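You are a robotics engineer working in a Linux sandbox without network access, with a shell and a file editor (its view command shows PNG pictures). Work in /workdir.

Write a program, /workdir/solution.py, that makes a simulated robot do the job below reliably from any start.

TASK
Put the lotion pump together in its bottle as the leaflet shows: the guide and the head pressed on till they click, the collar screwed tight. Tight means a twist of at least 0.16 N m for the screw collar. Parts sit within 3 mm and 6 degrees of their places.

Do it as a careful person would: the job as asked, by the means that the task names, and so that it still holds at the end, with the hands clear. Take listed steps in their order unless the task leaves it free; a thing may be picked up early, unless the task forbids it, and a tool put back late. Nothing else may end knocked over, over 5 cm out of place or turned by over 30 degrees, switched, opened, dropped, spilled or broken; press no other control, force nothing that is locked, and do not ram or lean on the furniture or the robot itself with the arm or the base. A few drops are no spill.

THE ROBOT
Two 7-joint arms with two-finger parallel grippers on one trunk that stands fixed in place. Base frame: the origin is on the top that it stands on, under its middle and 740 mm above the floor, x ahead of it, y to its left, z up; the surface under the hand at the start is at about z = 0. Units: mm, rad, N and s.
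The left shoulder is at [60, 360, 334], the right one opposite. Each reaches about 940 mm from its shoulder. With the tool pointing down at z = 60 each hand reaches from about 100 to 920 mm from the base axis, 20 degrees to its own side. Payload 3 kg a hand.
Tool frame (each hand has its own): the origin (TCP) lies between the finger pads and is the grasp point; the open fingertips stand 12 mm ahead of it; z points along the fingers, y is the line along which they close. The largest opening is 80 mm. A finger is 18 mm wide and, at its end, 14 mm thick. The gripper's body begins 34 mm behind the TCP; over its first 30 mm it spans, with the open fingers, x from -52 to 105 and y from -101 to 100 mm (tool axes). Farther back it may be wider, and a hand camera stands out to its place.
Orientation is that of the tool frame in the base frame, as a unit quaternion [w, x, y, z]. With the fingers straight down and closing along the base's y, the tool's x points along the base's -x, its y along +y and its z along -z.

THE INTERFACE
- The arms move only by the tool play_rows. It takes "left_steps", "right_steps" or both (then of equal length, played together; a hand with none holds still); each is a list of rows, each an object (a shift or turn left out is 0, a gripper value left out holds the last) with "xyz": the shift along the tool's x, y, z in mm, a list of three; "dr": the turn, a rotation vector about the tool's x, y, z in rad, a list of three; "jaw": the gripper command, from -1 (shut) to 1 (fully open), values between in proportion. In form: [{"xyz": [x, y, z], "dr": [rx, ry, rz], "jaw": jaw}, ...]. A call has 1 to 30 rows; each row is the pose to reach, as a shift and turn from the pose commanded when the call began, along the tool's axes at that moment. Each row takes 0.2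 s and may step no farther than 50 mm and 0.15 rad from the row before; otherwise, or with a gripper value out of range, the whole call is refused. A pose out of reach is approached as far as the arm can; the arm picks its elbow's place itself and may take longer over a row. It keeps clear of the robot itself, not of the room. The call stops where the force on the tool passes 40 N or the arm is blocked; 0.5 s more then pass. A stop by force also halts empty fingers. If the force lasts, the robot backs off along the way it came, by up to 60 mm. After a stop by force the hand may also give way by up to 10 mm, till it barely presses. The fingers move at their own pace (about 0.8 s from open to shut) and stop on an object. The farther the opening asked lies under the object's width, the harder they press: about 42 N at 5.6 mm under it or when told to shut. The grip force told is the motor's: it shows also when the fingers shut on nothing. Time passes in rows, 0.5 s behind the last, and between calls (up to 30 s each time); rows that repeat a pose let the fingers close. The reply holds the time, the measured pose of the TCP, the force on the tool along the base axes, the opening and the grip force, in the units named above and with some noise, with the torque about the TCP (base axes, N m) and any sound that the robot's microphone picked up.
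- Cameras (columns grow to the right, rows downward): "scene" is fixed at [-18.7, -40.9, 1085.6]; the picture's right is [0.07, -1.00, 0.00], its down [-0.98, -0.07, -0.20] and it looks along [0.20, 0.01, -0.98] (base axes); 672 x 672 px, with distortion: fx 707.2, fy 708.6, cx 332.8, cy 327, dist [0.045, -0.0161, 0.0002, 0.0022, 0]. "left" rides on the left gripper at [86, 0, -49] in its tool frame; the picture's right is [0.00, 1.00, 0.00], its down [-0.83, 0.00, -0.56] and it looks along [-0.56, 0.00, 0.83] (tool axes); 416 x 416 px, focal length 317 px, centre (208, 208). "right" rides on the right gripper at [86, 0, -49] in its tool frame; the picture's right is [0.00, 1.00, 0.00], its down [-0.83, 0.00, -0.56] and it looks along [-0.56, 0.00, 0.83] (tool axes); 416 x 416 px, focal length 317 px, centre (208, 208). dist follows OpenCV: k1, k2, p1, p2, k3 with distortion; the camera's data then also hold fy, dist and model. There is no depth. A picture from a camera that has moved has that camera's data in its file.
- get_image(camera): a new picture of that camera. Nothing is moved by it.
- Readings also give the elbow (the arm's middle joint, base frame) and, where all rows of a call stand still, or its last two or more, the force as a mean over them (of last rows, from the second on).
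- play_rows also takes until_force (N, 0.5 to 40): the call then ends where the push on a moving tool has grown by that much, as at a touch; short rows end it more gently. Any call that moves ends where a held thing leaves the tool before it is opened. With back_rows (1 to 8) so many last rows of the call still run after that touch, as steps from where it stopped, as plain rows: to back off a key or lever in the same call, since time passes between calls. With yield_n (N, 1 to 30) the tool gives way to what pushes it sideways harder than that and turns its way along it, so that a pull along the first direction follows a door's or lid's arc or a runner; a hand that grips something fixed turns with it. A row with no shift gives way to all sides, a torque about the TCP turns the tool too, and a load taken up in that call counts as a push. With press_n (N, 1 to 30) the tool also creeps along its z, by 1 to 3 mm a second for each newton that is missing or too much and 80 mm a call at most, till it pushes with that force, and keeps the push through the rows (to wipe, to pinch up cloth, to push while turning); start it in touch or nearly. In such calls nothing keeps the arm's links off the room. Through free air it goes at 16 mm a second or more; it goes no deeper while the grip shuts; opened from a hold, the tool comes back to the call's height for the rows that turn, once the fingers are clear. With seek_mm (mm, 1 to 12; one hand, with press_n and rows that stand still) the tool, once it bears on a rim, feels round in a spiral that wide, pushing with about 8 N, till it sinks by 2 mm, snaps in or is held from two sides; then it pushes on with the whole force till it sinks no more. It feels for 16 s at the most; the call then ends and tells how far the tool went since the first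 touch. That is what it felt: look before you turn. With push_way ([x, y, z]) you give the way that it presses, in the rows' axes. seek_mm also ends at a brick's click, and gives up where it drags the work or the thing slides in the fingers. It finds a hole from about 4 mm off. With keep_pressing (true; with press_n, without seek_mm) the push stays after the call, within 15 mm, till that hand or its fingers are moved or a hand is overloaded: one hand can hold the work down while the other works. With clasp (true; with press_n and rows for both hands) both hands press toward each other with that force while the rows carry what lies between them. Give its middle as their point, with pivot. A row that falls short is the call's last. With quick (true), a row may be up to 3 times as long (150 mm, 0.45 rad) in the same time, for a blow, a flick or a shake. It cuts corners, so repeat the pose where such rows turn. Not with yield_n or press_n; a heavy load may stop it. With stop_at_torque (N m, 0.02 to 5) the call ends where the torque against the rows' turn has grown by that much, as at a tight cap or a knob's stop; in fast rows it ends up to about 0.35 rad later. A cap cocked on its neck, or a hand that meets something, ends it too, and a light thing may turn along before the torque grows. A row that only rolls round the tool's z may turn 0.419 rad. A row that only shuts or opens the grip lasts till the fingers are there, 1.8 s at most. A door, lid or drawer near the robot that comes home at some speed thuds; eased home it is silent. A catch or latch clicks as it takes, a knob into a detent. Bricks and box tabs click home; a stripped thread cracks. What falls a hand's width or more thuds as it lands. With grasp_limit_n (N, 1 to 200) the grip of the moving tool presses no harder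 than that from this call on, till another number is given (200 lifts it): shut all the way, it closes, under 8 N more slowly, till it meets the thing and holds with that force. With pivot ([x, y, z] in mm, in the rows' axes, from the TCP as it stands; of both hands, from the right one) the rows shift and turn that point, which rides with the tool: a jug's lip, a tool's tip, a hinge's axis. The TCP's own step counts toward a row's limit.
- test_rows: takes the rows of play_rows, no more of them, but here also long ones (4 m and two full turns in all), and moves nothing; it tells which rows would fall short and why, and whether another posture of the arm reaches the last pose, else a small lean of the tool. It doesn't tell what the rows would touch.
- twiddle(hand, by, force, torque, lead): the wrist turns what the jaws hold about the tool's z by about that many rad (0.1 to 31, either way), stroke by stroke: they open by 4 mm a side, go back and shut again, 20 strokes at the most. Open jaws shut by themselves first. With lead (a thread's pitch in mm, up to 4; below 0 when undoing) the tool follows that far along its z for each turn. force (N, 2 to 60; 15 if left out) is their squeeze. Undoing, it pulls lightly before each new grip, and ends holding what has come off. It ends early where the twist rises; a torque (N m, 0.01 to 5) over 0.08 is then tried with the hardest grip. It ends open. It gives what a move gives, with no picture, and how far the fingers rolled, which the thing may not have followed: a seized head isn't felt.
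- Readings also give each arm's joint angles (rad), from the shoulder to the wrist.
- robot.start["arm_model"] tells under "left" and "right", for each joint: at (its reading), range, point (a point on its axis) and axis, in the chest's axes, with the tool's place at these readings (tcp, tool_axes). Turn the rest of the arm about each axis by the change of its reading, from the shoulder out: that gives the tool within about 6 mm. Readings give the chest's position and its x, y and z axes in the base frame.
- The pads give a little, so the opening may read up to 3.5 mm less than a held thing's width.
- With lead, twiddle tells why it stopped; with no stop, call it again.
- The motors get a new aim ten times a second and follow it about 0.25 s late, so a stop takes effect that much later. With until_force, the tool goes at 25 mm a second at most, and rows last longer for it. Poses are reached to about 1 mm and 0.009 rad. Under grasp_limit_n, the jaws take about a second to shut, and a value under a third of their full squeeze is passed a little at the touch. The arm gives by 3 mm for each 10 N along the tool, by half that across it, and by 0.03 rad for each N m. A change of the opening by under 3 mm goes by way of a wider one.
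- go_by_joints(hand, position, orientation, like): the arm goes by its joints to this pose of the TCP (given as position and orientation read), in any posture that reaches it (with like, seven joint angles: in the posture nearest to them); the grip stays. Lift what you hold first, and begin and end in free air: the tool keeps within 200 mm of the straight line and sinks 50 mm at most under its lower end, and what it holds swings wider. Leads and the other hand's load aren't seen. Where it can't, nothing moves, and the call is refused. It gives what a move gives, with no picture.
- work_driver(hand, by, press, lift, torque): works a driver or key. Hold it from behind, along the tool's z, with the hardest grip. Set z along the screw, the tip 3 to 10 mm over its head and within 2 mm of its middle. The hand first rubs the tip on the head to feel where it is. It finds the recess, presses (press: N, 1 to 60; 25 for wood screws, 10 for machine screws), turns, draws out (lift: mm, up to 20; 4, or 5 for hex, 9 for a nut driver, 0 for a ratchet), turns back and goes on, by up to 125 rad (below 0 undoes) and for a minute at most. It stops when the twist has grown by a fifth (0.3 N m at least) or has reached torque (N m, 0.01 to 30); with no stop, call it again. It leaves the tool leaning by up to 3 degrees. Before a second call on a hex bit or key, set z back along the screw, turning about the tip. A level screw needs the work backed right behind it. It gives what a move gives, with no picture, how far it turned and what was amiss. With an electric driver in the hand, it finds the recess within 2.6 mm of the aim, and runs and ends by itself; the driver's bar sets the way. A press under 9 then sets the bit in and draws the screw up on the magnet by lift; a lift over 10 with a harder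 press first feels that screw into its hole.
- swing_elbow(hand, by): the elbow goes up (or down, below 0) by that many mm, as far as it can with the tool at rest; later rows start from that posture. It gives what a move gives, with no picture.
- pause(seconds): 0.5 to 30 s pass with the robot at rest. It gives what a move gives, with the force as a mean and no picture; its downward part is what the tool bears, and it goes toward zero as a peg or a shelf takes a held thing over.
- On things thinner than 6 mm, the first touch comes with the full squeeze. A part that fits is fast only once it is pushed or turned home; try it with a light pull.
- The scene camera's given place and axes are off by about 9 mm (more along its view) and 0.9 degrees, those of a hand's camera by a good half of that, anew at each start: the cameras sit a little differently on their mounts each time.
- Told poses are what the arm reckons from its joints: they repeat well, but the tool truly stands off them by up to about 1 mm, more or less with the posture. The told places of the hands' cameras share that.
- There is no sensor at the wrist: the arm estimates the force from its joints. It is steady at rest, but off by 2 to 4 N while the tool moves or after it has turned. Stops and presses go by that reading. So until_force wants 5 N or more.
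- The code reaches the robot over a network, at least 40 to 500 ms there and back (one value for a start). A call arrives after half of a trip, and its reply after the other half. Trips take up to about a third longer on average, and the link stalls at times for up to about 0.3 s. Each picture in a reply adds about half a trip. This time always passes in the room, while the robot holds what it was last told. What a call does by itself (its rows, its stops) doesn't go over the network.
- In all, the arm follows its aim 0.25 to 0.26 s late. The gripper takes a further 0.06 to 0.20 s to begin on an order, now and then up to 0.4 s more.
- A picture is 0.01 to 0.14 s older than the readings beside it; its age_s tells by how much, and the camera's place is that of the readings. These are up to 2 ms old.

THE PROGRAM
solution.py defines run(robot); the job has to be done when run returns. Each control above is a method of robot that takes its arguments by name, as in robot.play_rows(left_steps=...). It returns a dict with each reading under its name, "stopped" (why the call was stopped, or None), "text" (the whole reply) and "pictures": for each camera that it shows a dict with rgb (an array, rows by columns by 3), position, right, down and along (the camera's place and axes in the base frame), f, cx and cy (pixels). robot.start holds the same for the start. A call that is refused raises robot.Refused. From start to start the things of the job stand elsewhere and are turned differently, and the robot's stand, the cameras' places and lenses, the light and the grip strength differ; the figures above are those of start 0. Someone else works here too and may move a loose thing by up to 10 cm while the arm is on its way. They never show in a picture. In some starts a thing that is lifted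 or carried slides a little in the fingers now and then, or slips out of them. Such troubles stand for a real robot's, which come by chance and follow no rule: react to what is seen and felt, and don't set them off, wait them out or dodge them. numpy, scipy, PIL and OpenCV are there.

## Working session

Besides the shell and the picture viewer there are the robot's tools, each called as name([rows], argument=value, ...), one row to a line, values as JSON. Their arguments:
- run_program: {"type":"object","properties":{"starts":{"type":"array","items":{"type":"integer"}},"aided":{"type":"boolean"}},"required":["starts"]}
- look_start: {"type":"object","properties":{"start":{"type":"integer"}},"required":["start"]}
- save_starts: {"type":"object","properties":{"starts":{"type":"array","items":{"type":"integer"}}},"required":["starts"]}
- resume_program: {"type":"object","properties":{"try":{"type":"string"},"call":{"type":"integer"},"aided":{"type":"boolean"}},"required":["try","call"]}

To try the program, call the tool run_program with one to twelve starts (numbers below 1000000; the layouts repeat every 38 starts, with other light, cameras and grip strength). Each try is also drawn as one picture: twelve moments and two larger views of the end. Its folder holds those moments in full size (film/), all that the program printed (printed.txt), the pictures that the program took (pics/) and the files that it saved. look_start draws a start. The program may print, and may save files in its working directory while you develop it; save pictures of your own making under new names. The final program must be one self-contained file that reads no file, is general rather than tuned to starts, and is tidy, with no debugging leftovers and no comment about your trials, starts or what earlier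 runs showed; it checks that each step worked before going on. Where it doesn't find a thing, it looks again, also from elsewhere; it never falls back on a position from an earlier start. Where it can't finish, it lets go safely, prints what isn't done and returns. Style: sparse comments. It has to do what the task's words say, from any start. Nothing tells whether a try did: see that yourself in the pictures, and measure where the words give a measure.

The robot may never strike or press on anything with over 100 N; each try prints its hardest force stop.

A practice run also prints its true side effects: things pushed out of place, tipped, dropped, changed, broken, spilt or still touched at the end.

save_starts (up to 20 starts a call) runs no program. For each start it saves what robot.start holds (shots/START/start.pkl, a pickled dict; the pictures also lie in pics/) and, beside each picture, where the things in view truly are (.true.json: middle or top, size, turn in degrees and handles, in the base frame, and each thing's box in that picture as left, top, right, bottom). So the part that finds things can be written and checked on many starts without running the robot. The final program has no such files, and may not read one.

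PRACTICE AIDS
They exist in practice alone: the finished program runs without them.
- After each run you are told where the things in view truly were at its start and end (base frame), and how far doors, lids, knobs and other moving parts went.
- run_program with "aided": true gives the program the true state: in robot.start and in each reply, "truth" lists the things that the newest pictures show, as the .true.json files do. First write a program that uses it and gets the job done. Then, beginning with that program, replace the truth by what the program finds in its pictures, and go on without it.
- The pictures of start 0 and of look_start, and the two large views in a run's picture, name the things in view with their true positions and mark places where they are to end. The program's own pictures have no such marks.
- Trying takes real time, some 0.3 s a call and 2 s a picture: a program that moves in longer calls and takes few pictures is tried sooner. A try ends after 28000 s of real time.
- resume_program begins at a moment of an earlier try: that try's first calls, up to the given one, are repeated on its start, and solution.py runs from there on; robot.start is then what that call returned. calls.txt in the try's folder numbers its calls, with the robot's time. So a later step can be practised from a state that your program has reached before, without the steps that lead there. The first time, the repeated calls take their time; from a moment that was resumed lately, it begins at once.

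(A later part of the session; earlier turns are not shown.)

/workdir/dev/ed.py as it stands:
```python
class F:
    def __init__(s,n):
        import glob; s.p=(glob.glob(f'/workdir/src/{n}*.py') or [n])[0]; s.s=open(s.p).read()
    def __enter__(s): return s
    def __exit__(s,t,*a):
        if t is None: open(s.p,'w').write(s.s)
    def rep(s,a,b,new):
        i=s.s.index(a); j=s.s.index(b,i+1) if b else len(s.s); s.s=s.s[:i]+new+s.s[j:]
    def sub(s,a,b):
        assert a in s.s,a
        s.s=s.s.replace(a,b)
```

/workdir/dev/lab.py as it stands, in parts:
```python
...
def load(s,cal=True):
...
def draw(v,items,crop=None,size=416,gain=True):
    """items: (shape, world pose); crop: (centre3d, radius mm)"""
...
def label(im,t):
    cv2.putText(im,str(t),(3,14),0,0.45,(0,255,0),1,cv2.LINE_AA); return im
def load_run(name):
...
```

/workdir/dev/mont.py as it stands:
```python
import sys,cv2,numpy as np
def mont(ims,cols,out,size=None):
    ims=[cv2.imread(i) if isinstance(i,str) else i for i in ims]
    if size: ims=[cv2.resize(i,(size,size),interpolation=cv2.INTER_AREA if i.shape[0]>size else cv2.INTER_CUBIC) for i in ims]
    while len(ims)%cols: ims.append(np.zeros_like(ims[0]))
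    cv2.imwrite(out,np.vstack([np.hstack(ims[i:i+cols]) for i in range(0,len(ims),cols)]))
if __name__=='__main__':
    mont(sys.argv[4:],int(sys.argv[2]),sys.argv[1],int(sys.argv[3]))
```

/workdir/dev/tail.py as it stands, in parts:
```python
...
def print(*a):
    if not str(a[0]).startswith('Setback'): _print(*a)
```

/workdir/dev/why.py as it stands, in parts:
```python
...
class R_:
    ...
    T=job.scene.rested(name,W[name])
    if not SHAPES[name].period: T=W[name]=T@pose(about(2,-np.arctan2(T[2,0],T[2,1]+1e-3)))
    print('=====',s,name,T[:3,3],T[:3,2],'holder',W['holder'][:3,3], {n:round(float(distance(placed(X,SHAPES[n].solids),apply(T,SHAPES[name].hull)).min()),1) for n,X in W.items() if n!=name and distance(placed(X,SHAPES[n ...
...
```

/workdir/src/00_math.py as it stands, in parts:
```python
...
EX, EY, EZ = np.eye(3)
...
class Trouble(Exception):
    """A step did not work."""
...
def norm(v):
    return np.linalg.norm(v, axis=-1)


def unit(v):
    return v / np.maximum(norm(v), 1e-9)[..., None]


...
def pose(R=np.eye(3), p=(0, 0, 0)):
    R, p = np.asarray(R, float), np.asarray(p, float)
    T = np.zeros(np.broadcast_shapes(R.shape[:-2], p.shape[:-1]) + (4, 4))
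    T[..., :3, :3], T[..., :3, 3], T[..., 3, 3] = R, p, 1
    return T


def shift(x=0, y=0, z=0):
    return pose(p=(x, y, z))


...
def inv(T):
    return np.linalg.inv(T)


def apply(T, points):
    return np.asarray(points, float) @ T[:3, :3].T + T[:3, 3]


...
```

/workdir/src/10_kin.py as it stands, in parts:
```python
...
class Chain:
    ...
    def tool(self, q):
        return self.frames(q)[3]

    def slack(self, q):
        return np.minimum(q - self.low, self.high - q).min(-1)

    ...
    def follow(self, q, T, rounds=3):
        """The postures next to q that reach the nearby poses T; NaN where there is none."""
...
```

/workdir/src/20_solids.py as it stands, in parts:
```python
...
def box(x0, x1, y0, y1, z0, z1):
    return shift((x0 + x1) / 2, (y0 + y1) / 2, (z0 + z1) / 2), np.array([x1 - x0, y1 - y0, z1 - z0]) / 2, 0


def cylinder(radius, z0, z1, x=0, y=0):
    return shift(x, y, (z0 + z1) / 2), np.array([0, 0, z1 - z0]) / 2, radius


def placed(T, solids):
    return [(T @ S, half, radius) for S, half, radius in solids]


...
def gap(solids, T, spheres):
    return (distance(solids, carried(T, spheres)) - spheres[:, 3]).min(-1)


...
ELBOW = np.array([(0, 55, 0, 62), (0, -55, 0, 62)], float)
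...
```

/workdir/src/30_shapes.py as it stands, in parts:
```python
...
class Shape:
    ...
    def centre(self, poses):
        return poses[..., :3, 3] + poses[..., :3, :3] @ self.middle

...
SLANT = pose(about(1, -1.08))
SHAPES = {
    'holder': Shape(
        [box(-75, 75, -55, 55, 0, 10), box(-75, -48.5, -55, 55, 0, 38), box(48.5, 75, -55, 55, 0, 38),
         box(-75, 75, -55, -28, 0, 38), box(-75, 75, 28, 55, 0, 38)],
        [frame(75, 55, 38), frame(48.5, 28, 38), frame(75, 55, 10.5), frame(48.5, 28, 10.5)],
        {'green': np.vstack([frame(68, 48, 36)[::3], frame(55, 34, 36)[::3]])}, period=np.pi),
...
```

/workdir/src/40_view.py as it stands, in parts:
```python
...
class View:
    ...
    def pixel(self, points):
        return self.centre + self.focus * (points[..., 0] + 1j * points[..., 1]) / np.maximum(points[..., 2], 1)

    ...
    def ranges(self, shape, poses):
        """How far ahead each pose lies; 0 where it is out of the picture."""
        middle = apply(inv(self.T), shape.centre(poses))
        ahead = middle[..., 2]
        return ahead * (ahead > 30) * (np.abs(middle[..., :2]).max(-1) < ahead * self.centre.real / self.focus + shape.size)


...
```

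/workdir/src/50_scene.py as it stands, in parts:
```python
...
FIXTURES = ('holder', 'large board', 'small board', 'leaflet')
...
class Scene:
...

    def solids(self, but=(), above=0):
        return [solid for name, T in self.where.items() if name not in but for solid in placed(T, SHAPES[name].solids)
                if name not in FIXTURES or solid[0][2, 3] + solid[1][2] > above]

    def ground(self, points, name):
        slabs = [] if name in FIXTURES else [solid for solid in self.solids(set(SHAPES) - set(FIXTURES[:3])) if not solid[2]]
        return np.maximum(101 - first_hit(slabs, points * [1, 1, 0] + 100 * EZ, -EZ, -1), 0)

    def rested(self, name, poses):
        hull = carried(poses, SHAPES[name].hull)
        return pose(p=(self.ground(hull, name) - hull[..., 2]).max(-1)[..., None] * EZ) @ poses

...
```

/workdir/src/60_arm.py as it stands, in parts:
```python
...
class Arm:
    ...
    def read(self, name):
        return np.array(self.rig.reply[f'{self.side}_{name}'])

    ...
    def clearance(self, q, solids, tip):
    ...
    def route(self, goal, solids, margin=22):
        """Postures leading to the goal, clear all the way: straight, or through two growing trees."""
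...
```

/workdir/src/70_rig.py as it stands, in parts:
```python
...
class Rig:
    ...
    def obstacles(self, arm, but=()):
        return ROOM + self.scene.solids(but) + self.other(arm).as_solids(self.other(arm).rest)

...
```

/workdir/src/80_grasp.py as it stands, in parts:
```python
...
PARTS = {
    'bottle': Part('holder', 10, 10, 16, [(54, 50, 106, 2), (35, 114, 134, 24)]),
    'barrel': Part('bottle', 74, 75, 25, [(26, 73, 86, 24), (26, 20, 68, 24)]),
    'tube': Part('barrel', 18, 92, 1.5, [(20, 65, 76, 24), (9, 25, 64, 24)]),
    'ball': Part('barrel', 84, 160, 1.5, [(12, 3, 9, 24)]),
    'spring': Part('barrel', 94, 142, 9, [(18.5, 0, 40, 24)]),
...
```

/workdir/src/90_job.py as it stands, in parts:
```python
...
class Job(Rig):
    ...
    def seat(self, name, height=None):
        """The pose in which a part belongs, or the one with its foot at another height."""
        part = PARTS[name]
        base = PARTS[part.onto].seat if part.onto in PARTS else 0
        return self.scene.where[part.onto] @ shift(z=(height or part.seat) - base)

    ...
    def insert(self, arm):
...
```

```bash
cd /workdir && cat > /tmp/e.py <<'E'
import sys; sys.path.insert(0,'dev')
from ed import F
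with F('50') as f:
    f.rep("    def solids(self","    def ground",'''    def solids(self, but=(), above=0):
        """The things' solids, without the fixtures' slabs that do not reach a given height."""
        return [(T @ S, half, radius) for name, T in self.where.items() if name not in but
                for S, half, radius in SHAPES[name].solids if name not in FIXTURES or S[2, 3] + half[2] > above]

''')
with F('dev/why.py') as f:
    f.rep("    r=R_()","    if not SHAPES[name].period",'''    r=R_(); r.start=pickle.load(open(f'/workdir/shots/0/start.pkl','rb')); job=Job(r)
    if '_' in s:
        target,k=(target+'@-1').split('@')[:2]; x=load_run(s).raw[int(k)]; W=job.scene.where=x['where']; job.stack=x['stack']; name=target; T=W[name]
    else:
        W=job.scene.where=pickle.load(open(f'/workdir/data/ref{s}.pkl','rb'))
        for name in PARTS:
            if name==target: break
            W[name]=job.seat(name); job.stack.append(name)
        T=job.scene.rested(name,W[name])
''')
E
python3 /tmp/e.py; python3 dev/why.py 037_14:tube 14:tube; grep -m14 " T\[" runs/037_start14/log.txt | cut -c14-90
```

```text
===== 037_14 tube [244.36 285.51   3.93] [0.04 1.   0.09] holder [222.   -27.71  -0.04] {'large board': 9.6, 'collar': 51.6}
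(20, 65, 76, 24) grasps 0 table only 80
(9, 25, 64, 24) grasps 0 table only 60
===== 14 tube [244.18 286.12   4.46] [0.04 0.99 0.13] holder [221.05 -27.57   0.  ] {'collar': 52.0, 'large board': 10.4}
(20, 65, 76, 24) grasps 5 table only 124
    [250.43 357.7   23.27] [-0.34  0.13 -0.93] [-0.04 -0.99 -0.13]
    [250.27 353.6   22.74] [-0.34 -0.06 -0.94] [ 0.03 -1.    0.06]
    [250.27 353.6   22.74] [-0.34 -0.06 -0.94] [-0.03  1.   -0.06]
    [250.43 357.7   23.27] [-0.34  0.13 -0.93] [0.04 0.99 0.13]
    [250.63 362.82  23.94] [-0.32  0.33 -0.89] [0.1  0.95 0.31]
   left ik 5 unstrained 5 clear 5 path [0, 0, 0, 0, 0] bring 45
   right ik 5 unstrained 5 clear 5 path [5, 5, 5, 5, 5] bring 41
(9, 25, 64, 24) grasps 2 table only 108
    [249.75 340.56  21.04] [-0.34 -0.06 -0.94] [ 0.03 -1.    0.06]
    [249.75 340.56  21.04] [-0.34 -0.06 -0.94] [-0.03  1.   -0.06]
   left ik 2 unstrained 2 clear 2 path [0, 0, 0, 0, 0] bring 0
   right ik 2 unstrained 2 clear 2 path [2, 2, 2, 2, 2] bring 0
   holder T[221.6 -27.7   1.2]tilt0.0 holder err[0.6 0.3 1.2] z[0.0, 38.0] ag
   large board T[315.5 177.7   0.5]tilt0.0 large board err[ 0.5 -0.3  0. ] z[
   small board T[ 294.9 -223.3    0.3]tilt0.0 small board err[ 0.9 -0.3  0.6]
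   leaflet T[ 436.  -280.2    3.8]tilt0.0 leaflet err[-22.9   1.7   2.1] z[0.
   bottle T[378.2 372.8   0.7]tilt0.8 bottle err[0.5 0.1 0.5] z[0.0, 134.0] a
   collar T[217.2 216.5  10.1]tilt2.3 collar err[0.8 0.3 1.1] z[9.0, 31.0] ag
   head T[ 279.  -156.2   10.4]tilt4.7 head err[-0.3 -0.3  1.9] z[9.0, 33.0] 
   tube T[247.1 284.5   4.5]tilt84.1 tube err[ 2.3 -0.4  4. ] z[-10.0, 24.0] 
   plunger T[ 180.6 -175.7   10. ]tilt90.0 plunger err[0.6 0.3 2. ] z[-8.0, 2
   barrel T[108.4 218.3   0.1]tilt0.7 barrel err[-0.   1.5  0.1] z[0.0, 86.0]
   guide T[ 343.1 -360.     0.8]tilt4.2 guide err[-0.1 -0.5  0.8] z[0.0, 18.0
   spring T[ 253.2 -262.7    9.7]tilt2.5 spring err[-0.2  0.6  0.7] z[9.0, 49
   ball T[349.5 -21.2   0. ]tilt0.0 ball err[ 0.5 -0.2 -0. ] z[0.0, 12.0] age
   inspect bottle T[378.2 372.8   0.7]tilt0.8
```

```bash
cd /workdir && cat > /tmp/m.py <<'E'
exec(open('/workdir/dev/lab.py').read())
ims=[]
for s,n,R in ((5,'ball',60),(13,'bottle',230),(36,'spring',90)):
    arms,views,truth=load(s); ref=pickle.load(open(f'data/ref{s}.pkl','rb')); c=SHAPES[n].centre(ref[n]); print(s,c,ref[n][:3,2],ref['leaflet'][:3,3],(inv(ref['leaflet'])@ref[n])[:3,3])
    vs=sorted([v for v in views if v.ranges(SHAPES['ball'],pose(p=c))],key=lambda v:abs(v.pixel(apply(inv(v.T),c))-v.centre+40j)+norm(v.T[:3,3]-c)/4*(n!='bottle'))
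    for v in vs[:2]: ims.append(label(draw(v,[(SHAPES[n],ref[n]),(SHAPES['leaflet'],ref['leaflet'])],(c,R),400),s))
mont(ims[::2]+ims[1::2],3,'view/a.png')
E
python3 /tmp/m.py; python3 dev/why.py 5:ball
```

```text
5 [442.18 -34.24   3.  ] [0. 0. 1.] [448.41 -61.65   6.82] [-3.94 27.77 -9.96]
13 [130.5  208.06  28.51] [-0.98  0.22 -0.04] [ 454.78 -305.11    5.75] [-257.42  499.8    16.22]
36 [ 162.61 -415.04    5.38] [-0.93 -0.33  0.13] [ 461.95 -410.08    6.71] [-278.72   28.76  -16.44]
===== 5 ball [442.18 -34.24   0.  ] [0. 0. 1.] holder [199.19 192.81   0.  ] {'leaflet': 1.8, 'small board': 30.5}
(12, 3, 9, 24) grasps 0 table only 504
```

View /workdir/view/a.png

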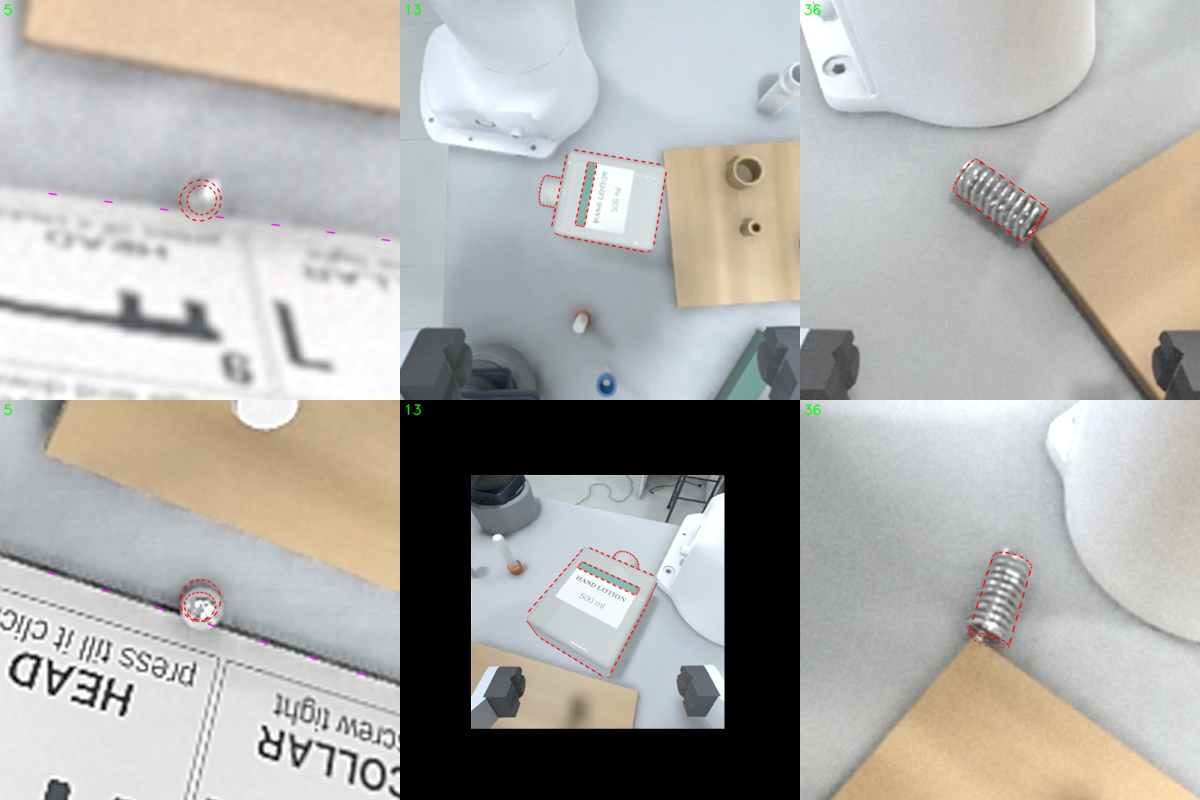

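```bash
cd /workdir && sed -n '/ pick bottle/,/take_aim/p' runs/037_start6/log.txt | head -22 | grep "\. " | cut -c1-110; cat > /tmp/e.py <<'E'
import sys; sys.path.insert(0,'dev')
from ed import F
with F('20') as f:
    f.sub("KEEP_OFF = [cylinder(55, 0, 66), ","KEEP_OFF = [cylinder(55, 0, 66), box(-600, -20, -24, 24, 0, 1200), ")
with F('30') as f:
    f.sub("placed(SLANT, [box(0, 300, -210, 210, -4, 0)]),","placed(SLANT, [box(0, 303, -215, 215, -6, 0)]) + [box(8, 195, -215, 215, -5, 5), box(135, 195, -215, 215, 0, 240)],")
with F('60') as f:
    f.sub('''gap(solids, upper, ELBOW) - 5])''','''gap(solids, upper, ELBOW) - 5,
                                  tool[..., 0, 3] + 100, fore[..., 0, 3] + 200])''')
    f.rep("    def route","        kept = [0]",'''    def route(self, goal, solids, margin=22):
        """Postures leading to the goal, clear all the way: straight, or through two growing trees."""
        start, tip, chance = self.q, self.tip, self.rig.chance
        ends = self.clearance(np.array([start, goal]), solids, tip)

        def advance(a, b):
            """The last posture that is clear on the line from a to b."""
            q = np.linspace(a, b, int(np.abs(b - a).max() / 0.03) + 3)
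            leeway = ends - 2 + 100 * np.abs(q[:, None] - [start, goal]).max(-1)
            return q[np.cumprod(self.clearance(q, solids, tip)[1:] > np.minimum(margin, leeway.min(-1))[1:]).sum()]

        def free(a, b):
            return np.allclose(advance(a, b), b)

        if free(start, goal):
            return [goal]
        trees = [[[start]], [[goal]]]
        for tree in trees:
            T = self.chain.tool(tree[0][0])
            for way in (EZ, -T[:3, 2], unit(EZ + EX), EX):
                path = tree[0]
                for rise in (40, 90, 150, 220):
                    q = self.chain.follow(path[-1], shift(*way * rise) @ T, 5)
                    if not (self.chain.slack(q) > 0.03 and free(path[-1], q)):
                        break
                    path = path + [q]
                    tree.append(path)
        pairs = sorted(itertools.product(*trees), key=lambda pair: len(pair[0] + pair[1]))
        found = next((a + b[::-1] for a, b in pairs if free(a[-1], b[-1])), None)
        for attempt in range(0 if found else 700):
            aim = chance.dirichlet([0.5, 0.5, 0.3]) @ [start, goal, self.rest] + chance.normal(0, 0.25 + attempt / 900, 7)
            aim = aim.clip(self.chain.low + 0.1, self.chain.high - 0.1)
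            for tree in trees[::1 - 2 * (attempt % 2)]:
                path = tree[np.argmin(norm((np.array([p[-1] for p in tree]) - aim) * [3, 3, 3, 3, 1, 1, 1]))]
                aim = advance(path[-1], aim)
                tree.append(path + [aim])
            if np.allclose(trees[0][-1][-1], trees[1][-1][-1]):
                found = trees[0][-1] + trees[1][-1][-2::-1]
                break
        if not found and margin > 8:
            return self.route(goal, solids, 8)
        if not found:
            raise Trouble('no clear way for the arm')
''')
E
python3 /tmp/e.py; cat > dev/routes.py <<'E'
exec(open('/workdir/dev/lab.py').read())
class R_:
    Refused=ZeroDivisionError
for a in sys.argv[1:]:
    r=R_(); r.start=pickle.load(open(f'/workdir/shots/0/start.pkl','rb')); job=Job(r); raw=load_run(a).raw; out=[]
    for k in range(17,len(raw)):
        x,y=raw[k-1],raw[k]; arm=job.arms[y['side']=='right']; q0=x['q'] if x['side']==y['side'] else arm.rest
        if abs(q0-y['q']).max()<0.5: continue
        job.scene.where=y['where']; arm.part=None
        job.reply[arm.side+'_joint angles']=q0; job.reply[arm.side+'_opening']=y['opening']; t=time.time()
        try:
            p=[q0]+arm.route(y['q'],job.obstacles(arm,[x['part']])); L=np.vstack([arm.chain.tool(np.linspace(u,v,20))[:,:3,3] for u,v in zip(p,p[1:])])
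            if time.time()-t>0.5: out.append(f'v{k} n{len(p)-1} len{norm(np.diff(L,axis=0)).sum():.0f} {time.time()-t:.1f}s')
        except Trouble: out.append(f'v{k} FAIL {time.time()-t:.0f}s {q0} {y["q"]} {arm.clearance(np.array([q0,y["q"]]),job.obstacles(arm),arm.tip)}')
    print(a,*out,sep=' | ')
E
python3 dev/routes.py 037_4 037_9 037_7 036_12 036_3
```

```text
  44   81.9   pick bottle Hold(2.7,left,w35,at[ -3.    5.2 132. ],z[0.46, -0.8, -0.38])
  45   85.1     . go_by_joints r [ 411.5 -115.9  195.7] dq 0.005 o 79.7  
  46   87.4     . go_by_joints r [ 407.  -590.6  487.8] dq 0.026 o 79.7  
  47   88.4     . l 1 jaw  [407.8 589.  487.4] F [ 2.   0.2 -1.4] M [-0.36, 0.3, 0.04] o 45.9   
  48   90.5     . go_by_joints l [613.3 204.3 407.1] dq 0.027 o 45.9  
  49   93.2     . go_by_joints l [ 359.2 -233.5   94.4] dq 0.019 o 45.9  
  50   94.8     . go_by_joints l [ 378.  -219.7   62.6] dq 0.021 o 45.9  
  53   97.4     . l 3  {'until_force': 10} [ 396.2 -190.2   36.1] F [-3.7  2.1 -1.3] M [-0.26, -0.54, -0.2] o 
  55   98.6     . l 2   [ 397.5 -186.7   33.2] F [-3.5  1.3 -0.6] M [-0.02, -0.57, -0.23] o 45.9   
  56   99.8     . l 1 jaw  [ 397.8 -187.    33.3] F [-3.2  2.4 -1.3] M [-0.11, -0.51, -0.31] o 34.1   
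  57  100.9     . l 3   [ 397.7 -186.6   41.7] F [-1.1  2.5 -2.6] M [-0.26, -0.25, -0.34] o 34.1   
  58  102.1     . l 3   [ 380.8 -213.7   66. ] F [-0.5  3.2 -3.4] M [-0.18, -0.27, -0.27] o 34.1   
  59  104.9     . go_by_joints l [ 302.6 -116.6  172.2] dq 0.009 o 34.1  
  60  107.3     . go_by_joints l [ 229.2 -109.1  339.3] dq 0.229 o 34.1  
  61  108.6     . go_by_joints l [ 228.5 -108.8  189. ] dq 0.005 o 34.1  
037_4 | v70 n5 len2620 9.3s | v73 n3 len881 0.5s
037_9 | v121 n5 len2270 3.7s
037_7 | v68 n5 len2288 2.2s | v71 n4 len423 1.1s
036_12 | v85 n2 len226 6.4s | v86 n3 len1727 2.9s | v87 n2 len1128 9.9s | v89 FAIL 14s [ 0.65  0.48  0.89  2.78  2.25 -0.28 -1.4 ] [ 0.96 -0.37  0.29  2.67  0.19  1.03  0.18] [ 9.09 20.85]
036_3 | v51 n5 len1158 1.6s
```

```bash
cd /workdir; wc -l src/*.py dev/*.py; cat src/90_job.py
```

```text
    94 src/00_math.py
    79 src/10_kin.py
    85 src/20_solids.py
   158 src/30_shapes.py
   199 src/40_view.py
   152 src/50_scene.py
    33 src/55_calibrate.py
   202 src/60_arm.py
   160 src/70_rig.py
    98 src/80_grasp.py
   357 src/90_job.py
    12 dev/aimov.py
    37 dev/base.py
    14 dev/bore.py
    25 dev/cal1.py
    24 dev/cal2.py
     5 dev/cal3.py
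    17 dev/close.py
    65 dev/collect.py
    20 dev/cover.py
    12 dev/crops.py
    19 dev/det.py
    15 dev/det2.py
    11 dev/ed.py
    11 dev/feeds.py
    39 dev/fitshape.py
    15 dev/gauge.py
    11 dev/handov.py
     8 dev/inhand.py
    58 dev/lab.py
    19 dev/m1.py
     2 dev/model.py
     8 dev/mont.py
     7 dev/mv.py
   446 dev/old_solution.py
    12 dev/ov.py
    10 dev/ov2.py
    23 dev/phys1.py
    14 dev/phys2.py
    12 dev/phys3.py
    67 dev/phys_base.py
    29 dev/plan.py
    22 dev/probe.py
    34 dev/probe2.py
    16 dev/probe3.py
    18 dev/probe4.py
    17 dev/rect.py
    24 dev/rect2.py
    29 dev/rect3.py
    24 dev/ref.py
    10 dev/round.py
    15 dev/routes.py
    19 dev/slide.py
    13 dev/survey.py
    16 dev/survey2.py
    32 dev/t1.py
     8 dev/t2.py
    14 dev/t3.py
   112 dev/tail.py
    19 dev/tex.py
     7 dev/tones.py
    10 dev/top.py
    16 dev/var.py
    30 dev/why.py
  3189 total
def screwed(T, angle):
    """The pose T turned clockwise about the vertical through it, following a thread of 4 mm pitch."""
    return pose(about(2, -angle) @ T[:3, :3], T[:3, 3] - 2 * angle / np.pi * EZ)


def bore_signs(view, barrel):
    """How clearly a picture down the barrel shows each part in it; from 1 on there is no doubt.

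    The tube is a small bright hole in a dark ring, the ball a wider disc with a blue rim, and the spring covers the ring."""
    logs = np.log(view.rgb + 8.0)
    x, y = grid(*[np.arange(-2.5, 2.6, 0.25)] * 2)
    circles = np.multiply.outer(np.arange(14), about(2, all_round(48)) @ EX)
    pixels = view.pixel(apply(inv(view.T) @ barrel, np.c_[x, y, 0 * x + 20][:, None, None] + circles))
    rings = np.stack([map_coordinates(logs[..., k], [pixels.imag, pixels.real], order=1) for k in range(3)], -1)
    rings = rings[rings[:, :7].std(2).sum((1, 2)).argmin()].mean(1)
    light, blue = rings.mean(1), (rings - rings[-1]) @ [-1, 0, 1]
    return {'tube': (light[1] - light[4]) / 0.8, 'ball': min((light[4] - light[6]) / 0.45, blue[5] / 0.25),
            'spring': (light[9] - light[7] + 2 * blue[4]) / 1.15}


class Job(Rig):
    def __init__(self, robot):
        super().__init__(robot)
        self.released, self.stuck, self.turned = False, False, 0

    def seat(self, name, height=None):
        """The pose in which a part belongs, or the one with its foot at another height."""
        part = PARTS[name]
        base = PARTS[part.onto].seat if part.onto in PARTS else 0
        return self.scene.where[part.onto] @ shift(z=(height or part.seat) - base)

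    def goals(self, name):
        """The poses at which the part is let go, and how far above them it clears the stack."""
        top = max(self.scene.where[part][2, 3] + SHAPES[part].height for part in self.stack)
        goal = self.seat(name, PARTS[name].release)
        return goal @ pose(about(2, all_round(24))), top - goal[2, 3]

    def free_places(self, name):
        middle = self.scene.where['holder'][1, 3]
        x, y = grid(np.arange(220, 601, 20), np.arange(middle - 380, min(middle + 500, 560), 20))
        places = np.c_[x, y, 0 * x]
        solids = self.scene.solids([name]) + POST + ARM_BASES
        room = np.minimum(distance(solids, places, 70 + SHAPES[name].size), distance(solids, places + 100 * EZ, 200) - 40)
        chosen = []
        for _ in range(3):
            chosen.append(places[np.argmax(room - 0.02 * np.abs(x - 420) - 0.02 * np.abs(y))])
            room = room - 25 * (norm(places - chosen[-1]) < 150)
        return pose(p=chosen)

    def rest_goals(self, name, R):
        turns = pose(about(2, all_round(12)) @ R, -(SHAPES[name].hull @ R[2]).min() * EZ)
        return (self.free_places(name)[:, None] @ turns).reshape(-1, 4, 4)

    def pick(self, name, hold):
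        arm, shape, T = hold.arm, SHAPES[name], self.scene.where[name]
        self.tried.append(T @ hold.grasp)
        self.take_up(arm)
        arm.grip(hold.width + SPARE)
        self.go(arm, hold.posture)
        views = [self.look(arm)]
        self.confirm(name, views)
        if not arm.can_reach(T @ hold.grasp):
            raise Trouble(f'the arm cannot get at the {name} that way')
        if arm.move(T @ hold.grasp @ shift(*6 * hold.way), until_force=10):
            raise Trouble(f'the hand met something on its way to the {name}')
        views.append(self.look(arm))
        self.confirm(name, views[1:])
        T = self.scene.where[name] = eased(shape, fitted(shape, T, views, [1, 1, 0, 0, 0, 0]), views, [1, 1, 0.5, 0, 0, 0])
        arm.move(T @ hold.grasp, 4)
        held = squeezed(inv(arm.T) @ T)
        if not -4.5 < arm.grip(0) - hold.width < 3:
            if arm.opening < 4:
                self.scene.barren.append((name, shape.centre(T)))
            arm.grip(max(hold.width, arm.opening) + SPARE)
            raise Trouble(f'the fingers did not close on the {name}')
        arm.part, arm.held, arm.source = name, held, self.scene.where.pop(name)
        self.stuck = False
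        arm.lift(hold.lift, 4)
        arm.move(arm.aim @ shift(*40 * hold.way))

    def confirm(self, name, views):
        shape = SHAPES[name]
        self.scene.shade(views, name)
        poses = np.array([fitted(shape, self.scene.where[name], views, [reach, reach, 0, 0, 0, 0]) for reach in (0.8, 5)])
        found, total = match(shape, poses, views, strict=1)
        if found[0] < 0.12 * (total[0] - 60) or found[1] > 1.3 * found[0] + 15 and norm(np.diff(poses[:, :3, 3], axis=0)) > 3:
            del self.scene.where[name]
            raise Trouble(f'the {name} is no longer where it was seen')

    def hover(self, arm, ends, rise, costs=0):
        """Brings the held part over the handiest of the poses `ends` and tells which that is."""
        paths = raised(ends @ inv(arm.held), rise, rise / 2, 5)
        postures, reaching = arm.plan(paths, self.obstacles(arm), fingers(arm.opening + SPARE), keep=8)
        k = np.argmin(reaching + costs)
        if (reaching + costs)[k] == np.inf:
            raise Trouble(f'the {arm.part} cannot be brought there as it is held')
        self.go(arm, postures[k])
        return k

    def set_down(self, arm, ends):
        """Puts the held part down at one of the poses `ends`, or else back where it was."""
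        costs, ends = np.r_[misfit(arm.part, ends, None), 20], np.array([*self.scene.rested(arm.part, ends), arm.source])
        end = ends[self.hover(arm, ends, 45, costs)]
        self.check_hold(arm, [self.look(arm)])
        arm.move(shift(z=14) @ end @ inv(arm.held))
        arm.move(shift(z=-1) @ end @ inv(arm.held), 2, until_force=6)
        self.let_go(arm)

    def let_go(self, arm):
        self.scene.where[arm.part], arm.part = arm.T @ arm.held, None
        arm.grip(arm.opening + SPARE)
        arm.withdraw(self.obstacles(arm), 45)

    def check_hold(self, arm, views):
        """Measures how the part sits between the fingers, in which it may have slid."""
        shape, views = SHAPES[arm.part], [view.from_hand() for view in views]
        if arm.part == 'ball':
            return
        merit = merit_of(shape, views)
        length, share = grid(np.arange(0, 18, 0.7), np.linspace(0, 1, 7))
        downs = -unit(np.outer(share, arm.T[2, :3]) + np.outer(1 - share, arm.held[:3, :3] @ arm.source[2, :3]))
        slid = pose(p=downs * length[:, None]) @ arm.held
        slight = [0.4, 0.15, 0.4, 0.004, 0.008, 0.004]
        options = np.array([eased(shape, arm.held, views, slight), eased(shape, slid[merit(slid, 0.5).argmax()], views, slight),
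                            fitted(shape, arm.held, views, [3, 0.2, 3, 0.005, 0.08, 0.005])])
        arm.held = options[np.argmax((merit(options, 0) - [0, 10, 30]) / [1, 1.15, 1.5])]

    def find_stack(self, views):
        """Follows the holder, with all that is in it, to where the pictures show it."""
        where = self.scene.where
        for view in views:
            view.shade(view.hand + self.scene.solids(self.stack))
        shape = Shape.joined([(SHAPES[name], inv(where['holder']) @ where[name]) for name in self.stack])
        T = fitted(shape, where['holder'], views, [2, 2, 0.3, 0, 0, 0.02])
        found, total = match(shape, T[None], views, strict=1)
        if found[0] < 0.2 * total[0] + 10:
            return False
        where.update({name: T @ inv(where['holder']) @ where[name] for name in self.stack})
        return True

    def take_aim(self, arm):
        """Measures the held part and its target from two places beside it; false if the target is gone."""
        onto, above = PARTS[arm.part].onto, arm.T
        shape, view = SHAPES[onto], self.look(arm)
        angle, radius = grid(all_round(12), (25, 50))
        steps = pose(p=about(2, angle) @ EX * radius[:, None])
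        seen = []
        for step in steps:
            view.shade(view.hand + placed(inv(step), self.scene.solids([onto], above=9.5)))
            seen.append(match(shape, inv(step) @ self.scene.where[onto][None], [view])[1][0])
        seen, views = np.where(arm.can_slide(steps @ above, self.obstacles(arm)), seen, -1), [view]
        for _ in range(2):
            if seen.max() > 0:
                step = steps[seen.argmax()]
                seen[norm(steps[:, :3, 3] - step[:3, 3]) < 55] /= 10
                arm.move(step @ above)
                views.append(self.look(arm))
        if not self.find_stack(views):
            return False
        self.scene.shade(views, onto)
        self.scene.where[onto] = eased(shape, self.scene.where[onto], views, [0.7, 0.7, 0.4, 0, 0, 0])
        self.check_hold(arm, views)
        return True

    def feed(self, arm, goal):
        """Lowers the held part into place, trying round about wherever it stops on a rim."""
        offset, ledge = ORIGIN, np.inf
        while arm.move(shift(*offset) @ goal, 1.6, until_force=6):
            left = arm.T[2, 3] - goal[2, 3]
            if left < PARTS[arm.part].slack:
                break
            if left < ledge - 3:
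                ledge, others = left, [offset + about(2, 2.4 * k) @ EX * 0.65 * k ** 0.5 for k in range(1, 13)]
            if not others:
                return False
            offset = others.pop(0)
            arm.lift(3)
            arm.move(shift(*offset + (left + 4) * EZ) @ goal)
        return True

    def press(self, arm):
        """Pushes down in small steps until the part has snapped on and bears, then eases off."""
        free = arm.read('ft_force')[2]
        for _ in range(14):
            if arm.read('ft_force')[2] - free > (9 if 'snap' in self.heard else 22):
                break
            arm.lift(-1.3)
        arm.lift(arm.T[2, 3] - arm.aim[2, 3] - 0.7)

    def insert(self, arm):
        name = arm.part
        for _ in range(3):
            goals, rise = self.goals(name)
            k = self.hover(arm, goals, rise + 18, misfit(name, goals, self.seat(name)))
            if not self.take_aim(arm):
                self.survey()
                continue
            goal = self.goals(name)[0][k] @ inv(arm.held)
            arm.haven = shift(z=rise + 18) @ goal
            arm.move(arm.haven)
            arm.move(shift(z=min(rise + 5, 48)) @ goal, 2.5, until_force=6)
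            self.heard.clear()
            if self.feed(arm, goal):
                if name in ('guide', 'head'):
                    self.press(arm)
                self.released = True
                return self.let_go(arm)
            arm.move(arm.haven, 8)
        raise Trouble(f'the {name} would not go in')

    def screw(self):
        """Turns the collar in strokes, gripped at a slant past the stem, until it resists."""
        yaw, lean, sweep = grid(all_round(24), (0.85, 1, 1.15, -1.05), (1.8, 1.3, 0.8))
        turns = yaw[:, None] - sweep[:, None] * np.r_[0, np.linspace(0, 1, 7)]
        paths = pose(pointing(turns, lean[:, None]), self.seat('collar', 150)[:3, 3] + np.outer([65] + 7 * [0], EZ))
        plans = [arm.plan(paths, self.obstacles(arm, ['collar']), fingers(60), margin=3) for arm in self.arms]
        costs = np.array([cost for _, cost in plans]) + 1.5 / sweep + np.abs(lean - 0.85)
        side, k = np.unravel_index(costs.argmin(), costs.shape)
        if costs[side, k] == np.inf:
            raise Trouble('neither hand can turn the collar')
        arm = self.arms[side]
        self.take_up(arm)
        arm.grip(60)
        self.go(arm, plans[side][0][k])
        if not self.find_stack([self.look(arm)]):
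            self.survey()
            raise Trouble('the bottle is no longer where it was seen')
        start = pose(paths[k, 1, :3, :3], self.seat('collar', 150)[:3, 3])
        for _ in range(int(24 / sweep[k])):
            arm.move(start, pace=0.145)
            if abs(arm.grip(0) - 42) > 4:
                arm.grip(60)
                raise Trouble('the fingers did not close on the collar')
            stopped = arm.move(screwed(start, sweep[k]), pace=0.14 if self.turned + sweep[k] < 11.5 else 0.06, stop_at_torque=0.4)
            self.turned += norm(turn_of(start[:3, :3].T @ arm.T[:3, :3]))
            if stopped and self.tighten(arm):
                return arm.withdraw(self.obstacles(arm), 45)
            arm.grip(60)
        raise Trouble('the collar did not come tight')

    def tighten(self, arm):
        """Turns on in tiny steps and lets go; tells whether the collar bore the twist."""
        twists = [arm.twist]
        while len(twists) < 7 and twists[-1] < twists[0] + 0.45:
            arm.move(screwed(arm.aim, 0.02))
            twists.append(arm.twist)
        arm.grip(60)
        self.note = np.array(twists) - arm.twist
        return twists[-1] - arm.twist > 0.25

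    def gauge(self, name, views, T):
        """The likeness and pose of a part that is thought to stand on the stack, turned like T."""
        shape = SHAPES[name]
        self.scene.shade(views, name)
        merit, options = merit_of(shape, views, strict=1), []
        for rises in ([0], np.arange(3, 70)):
            rise, yaw = grid(rises, all_round(72) if name == 'head' else 0)
            poses = pose(about(2, yaw) @ T[:3, :3], T[:3, 3] + np.outer(rise, EZ))
            options.append(fitted(shape, poses[merit(poses, 0.8).argmax()], views, [0.7, 0.7, 0.4, 0.012, 0.012, 0.03]))
        found, total = match(shape, np.array(options), views, strict=1)
        likeness = found / (total + 60)
        k = np.argmax(likeness / [1, 1.4])
        return likeness[k], options[k]

    def verify(self, name):
        """Adds the part to the stack if it is seen to sit in its place."""
        doubt, self.stuck = 1 if self.released else 0.7, False
        self.scene.where[name] = self.seat(name, 137 if name == 'collar' else None)
        if name in ('tube', 'ball', 'spring'):
            yaw, lean, height = grid(all_round(20), (0.3, 0.6, 0.9), (130, 170))
            views = self.look_from(pointing(yaw, lean), self.seat(name, 160)[:3, 3] + np.outer(height, EZ), height / 100, 1)
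            sign, off = bore_signs(views[0], self.scene.where['barrel'])[name], 0
        else:
            views = self.look_at(name, self.scene.where[name], top=True)
            likeness, T = self.gauge(name, views, self.scene.where[name])
            sign, off = likeness / 0.2, T[2, 3] - self.scene.where[name][2, 3]
        self.note = sign, off
        if sign < doubt and not self.find_stack(views):
            self.survey()
            raise Trouble('the holder is no longer where it was seen')
        self.released = False
        if sign < doubt:
            del self.scene.where[name]
            raise Trouble(f'the {name} is not in its place')
        if off > (3.5 if name not in ('guide', 'head') or self.heard[-1:] == ['snap'] else 2):
            self.scene.where[name], self.stuck = T, True
            raise Trouble(f'the {name} sits too high')
        self.stack.append(name)
        self.find_stack(views)

    def fetch(self, name):
        """Gets the part into a hand that can put it in, by way of the table where needed; None if it is not found."""
        for _ in range(4):
            if not (self.stuck and name in self.scene.where or self.locate(name)):
                return None
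            T = self.scene.where[name]
            if name == 'spring' and T[2, 2] < -0.5:
                T = T @ pose(about(0, np.pi), SHAPES[name].height * EZ)
            if not SHAPES[name].period:
                T = T @ pose(about(2, -np.arctan2(T[2, 0], T[2, 1] + 1e-3)))
            self.scene.where[name] = T
            goals, rise = self.goals(name)
            if hold := choose_hold(self, name, goals, rise + 18, self.seat(name)):
                self.pick(name, hold)
                return hold.arm
            for R in (np.eye(3), about(1, np.pi / 2), about(1, -np.pi / 2)):
                if hold := choose_hold(self, name, self.rest_goals(name, R), 45):
                    self.pick(name, hold)
                    self.set_down(hold.arm, hold.ends)
                    break
            else:
                break
        raise Trouble(f'there is no way to take the {name}')

    def recover(self):
        """Gets the hands clear and empty after a step has failed."""
        arm = self.busy
        if arm:
            if arm.clearance(arm.q, self.obstacles(arm), arm.tip) < 15:
                arm.move(arm.haven, 10)
            arm.withdraw(self.obstacles(arm))
            if arm.part:
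                self.set_down(arm, self.rest_goals(arm.part, np.eye(3)))

    def persist(self, step, *arguments):
        for attempt in range(7):
            try:
                if attempt:
                    self.recover()
                return step(*arguments)
            except Trouble as trouble:
                print(f'Setback: {trouble}.')
        raise Trouble('a step failed again and again')

    def fit(self, name):
        if not self.released and (arm := self.fetch(name)):
            self.insert(arm)
        self.verify(name)
        self.tried.clear()

    def work(self):
        self.persist(self.wake)
        self.persist(self.survey)
        for name in PARTS:
            if name not in self.stack:
                self.persist(self.fit, name)
                if name == 'collar':
                    self.persist(self.screw)
        self.persist(self.park)


def run(robot):
    job = Job(robot)
    try:
        job.work()
    except Trouble as trouble:
        print(f'Stopped because {trouble}. Not done: {", ".join(name for name in PARTS if name not in job.stack)}.')
```

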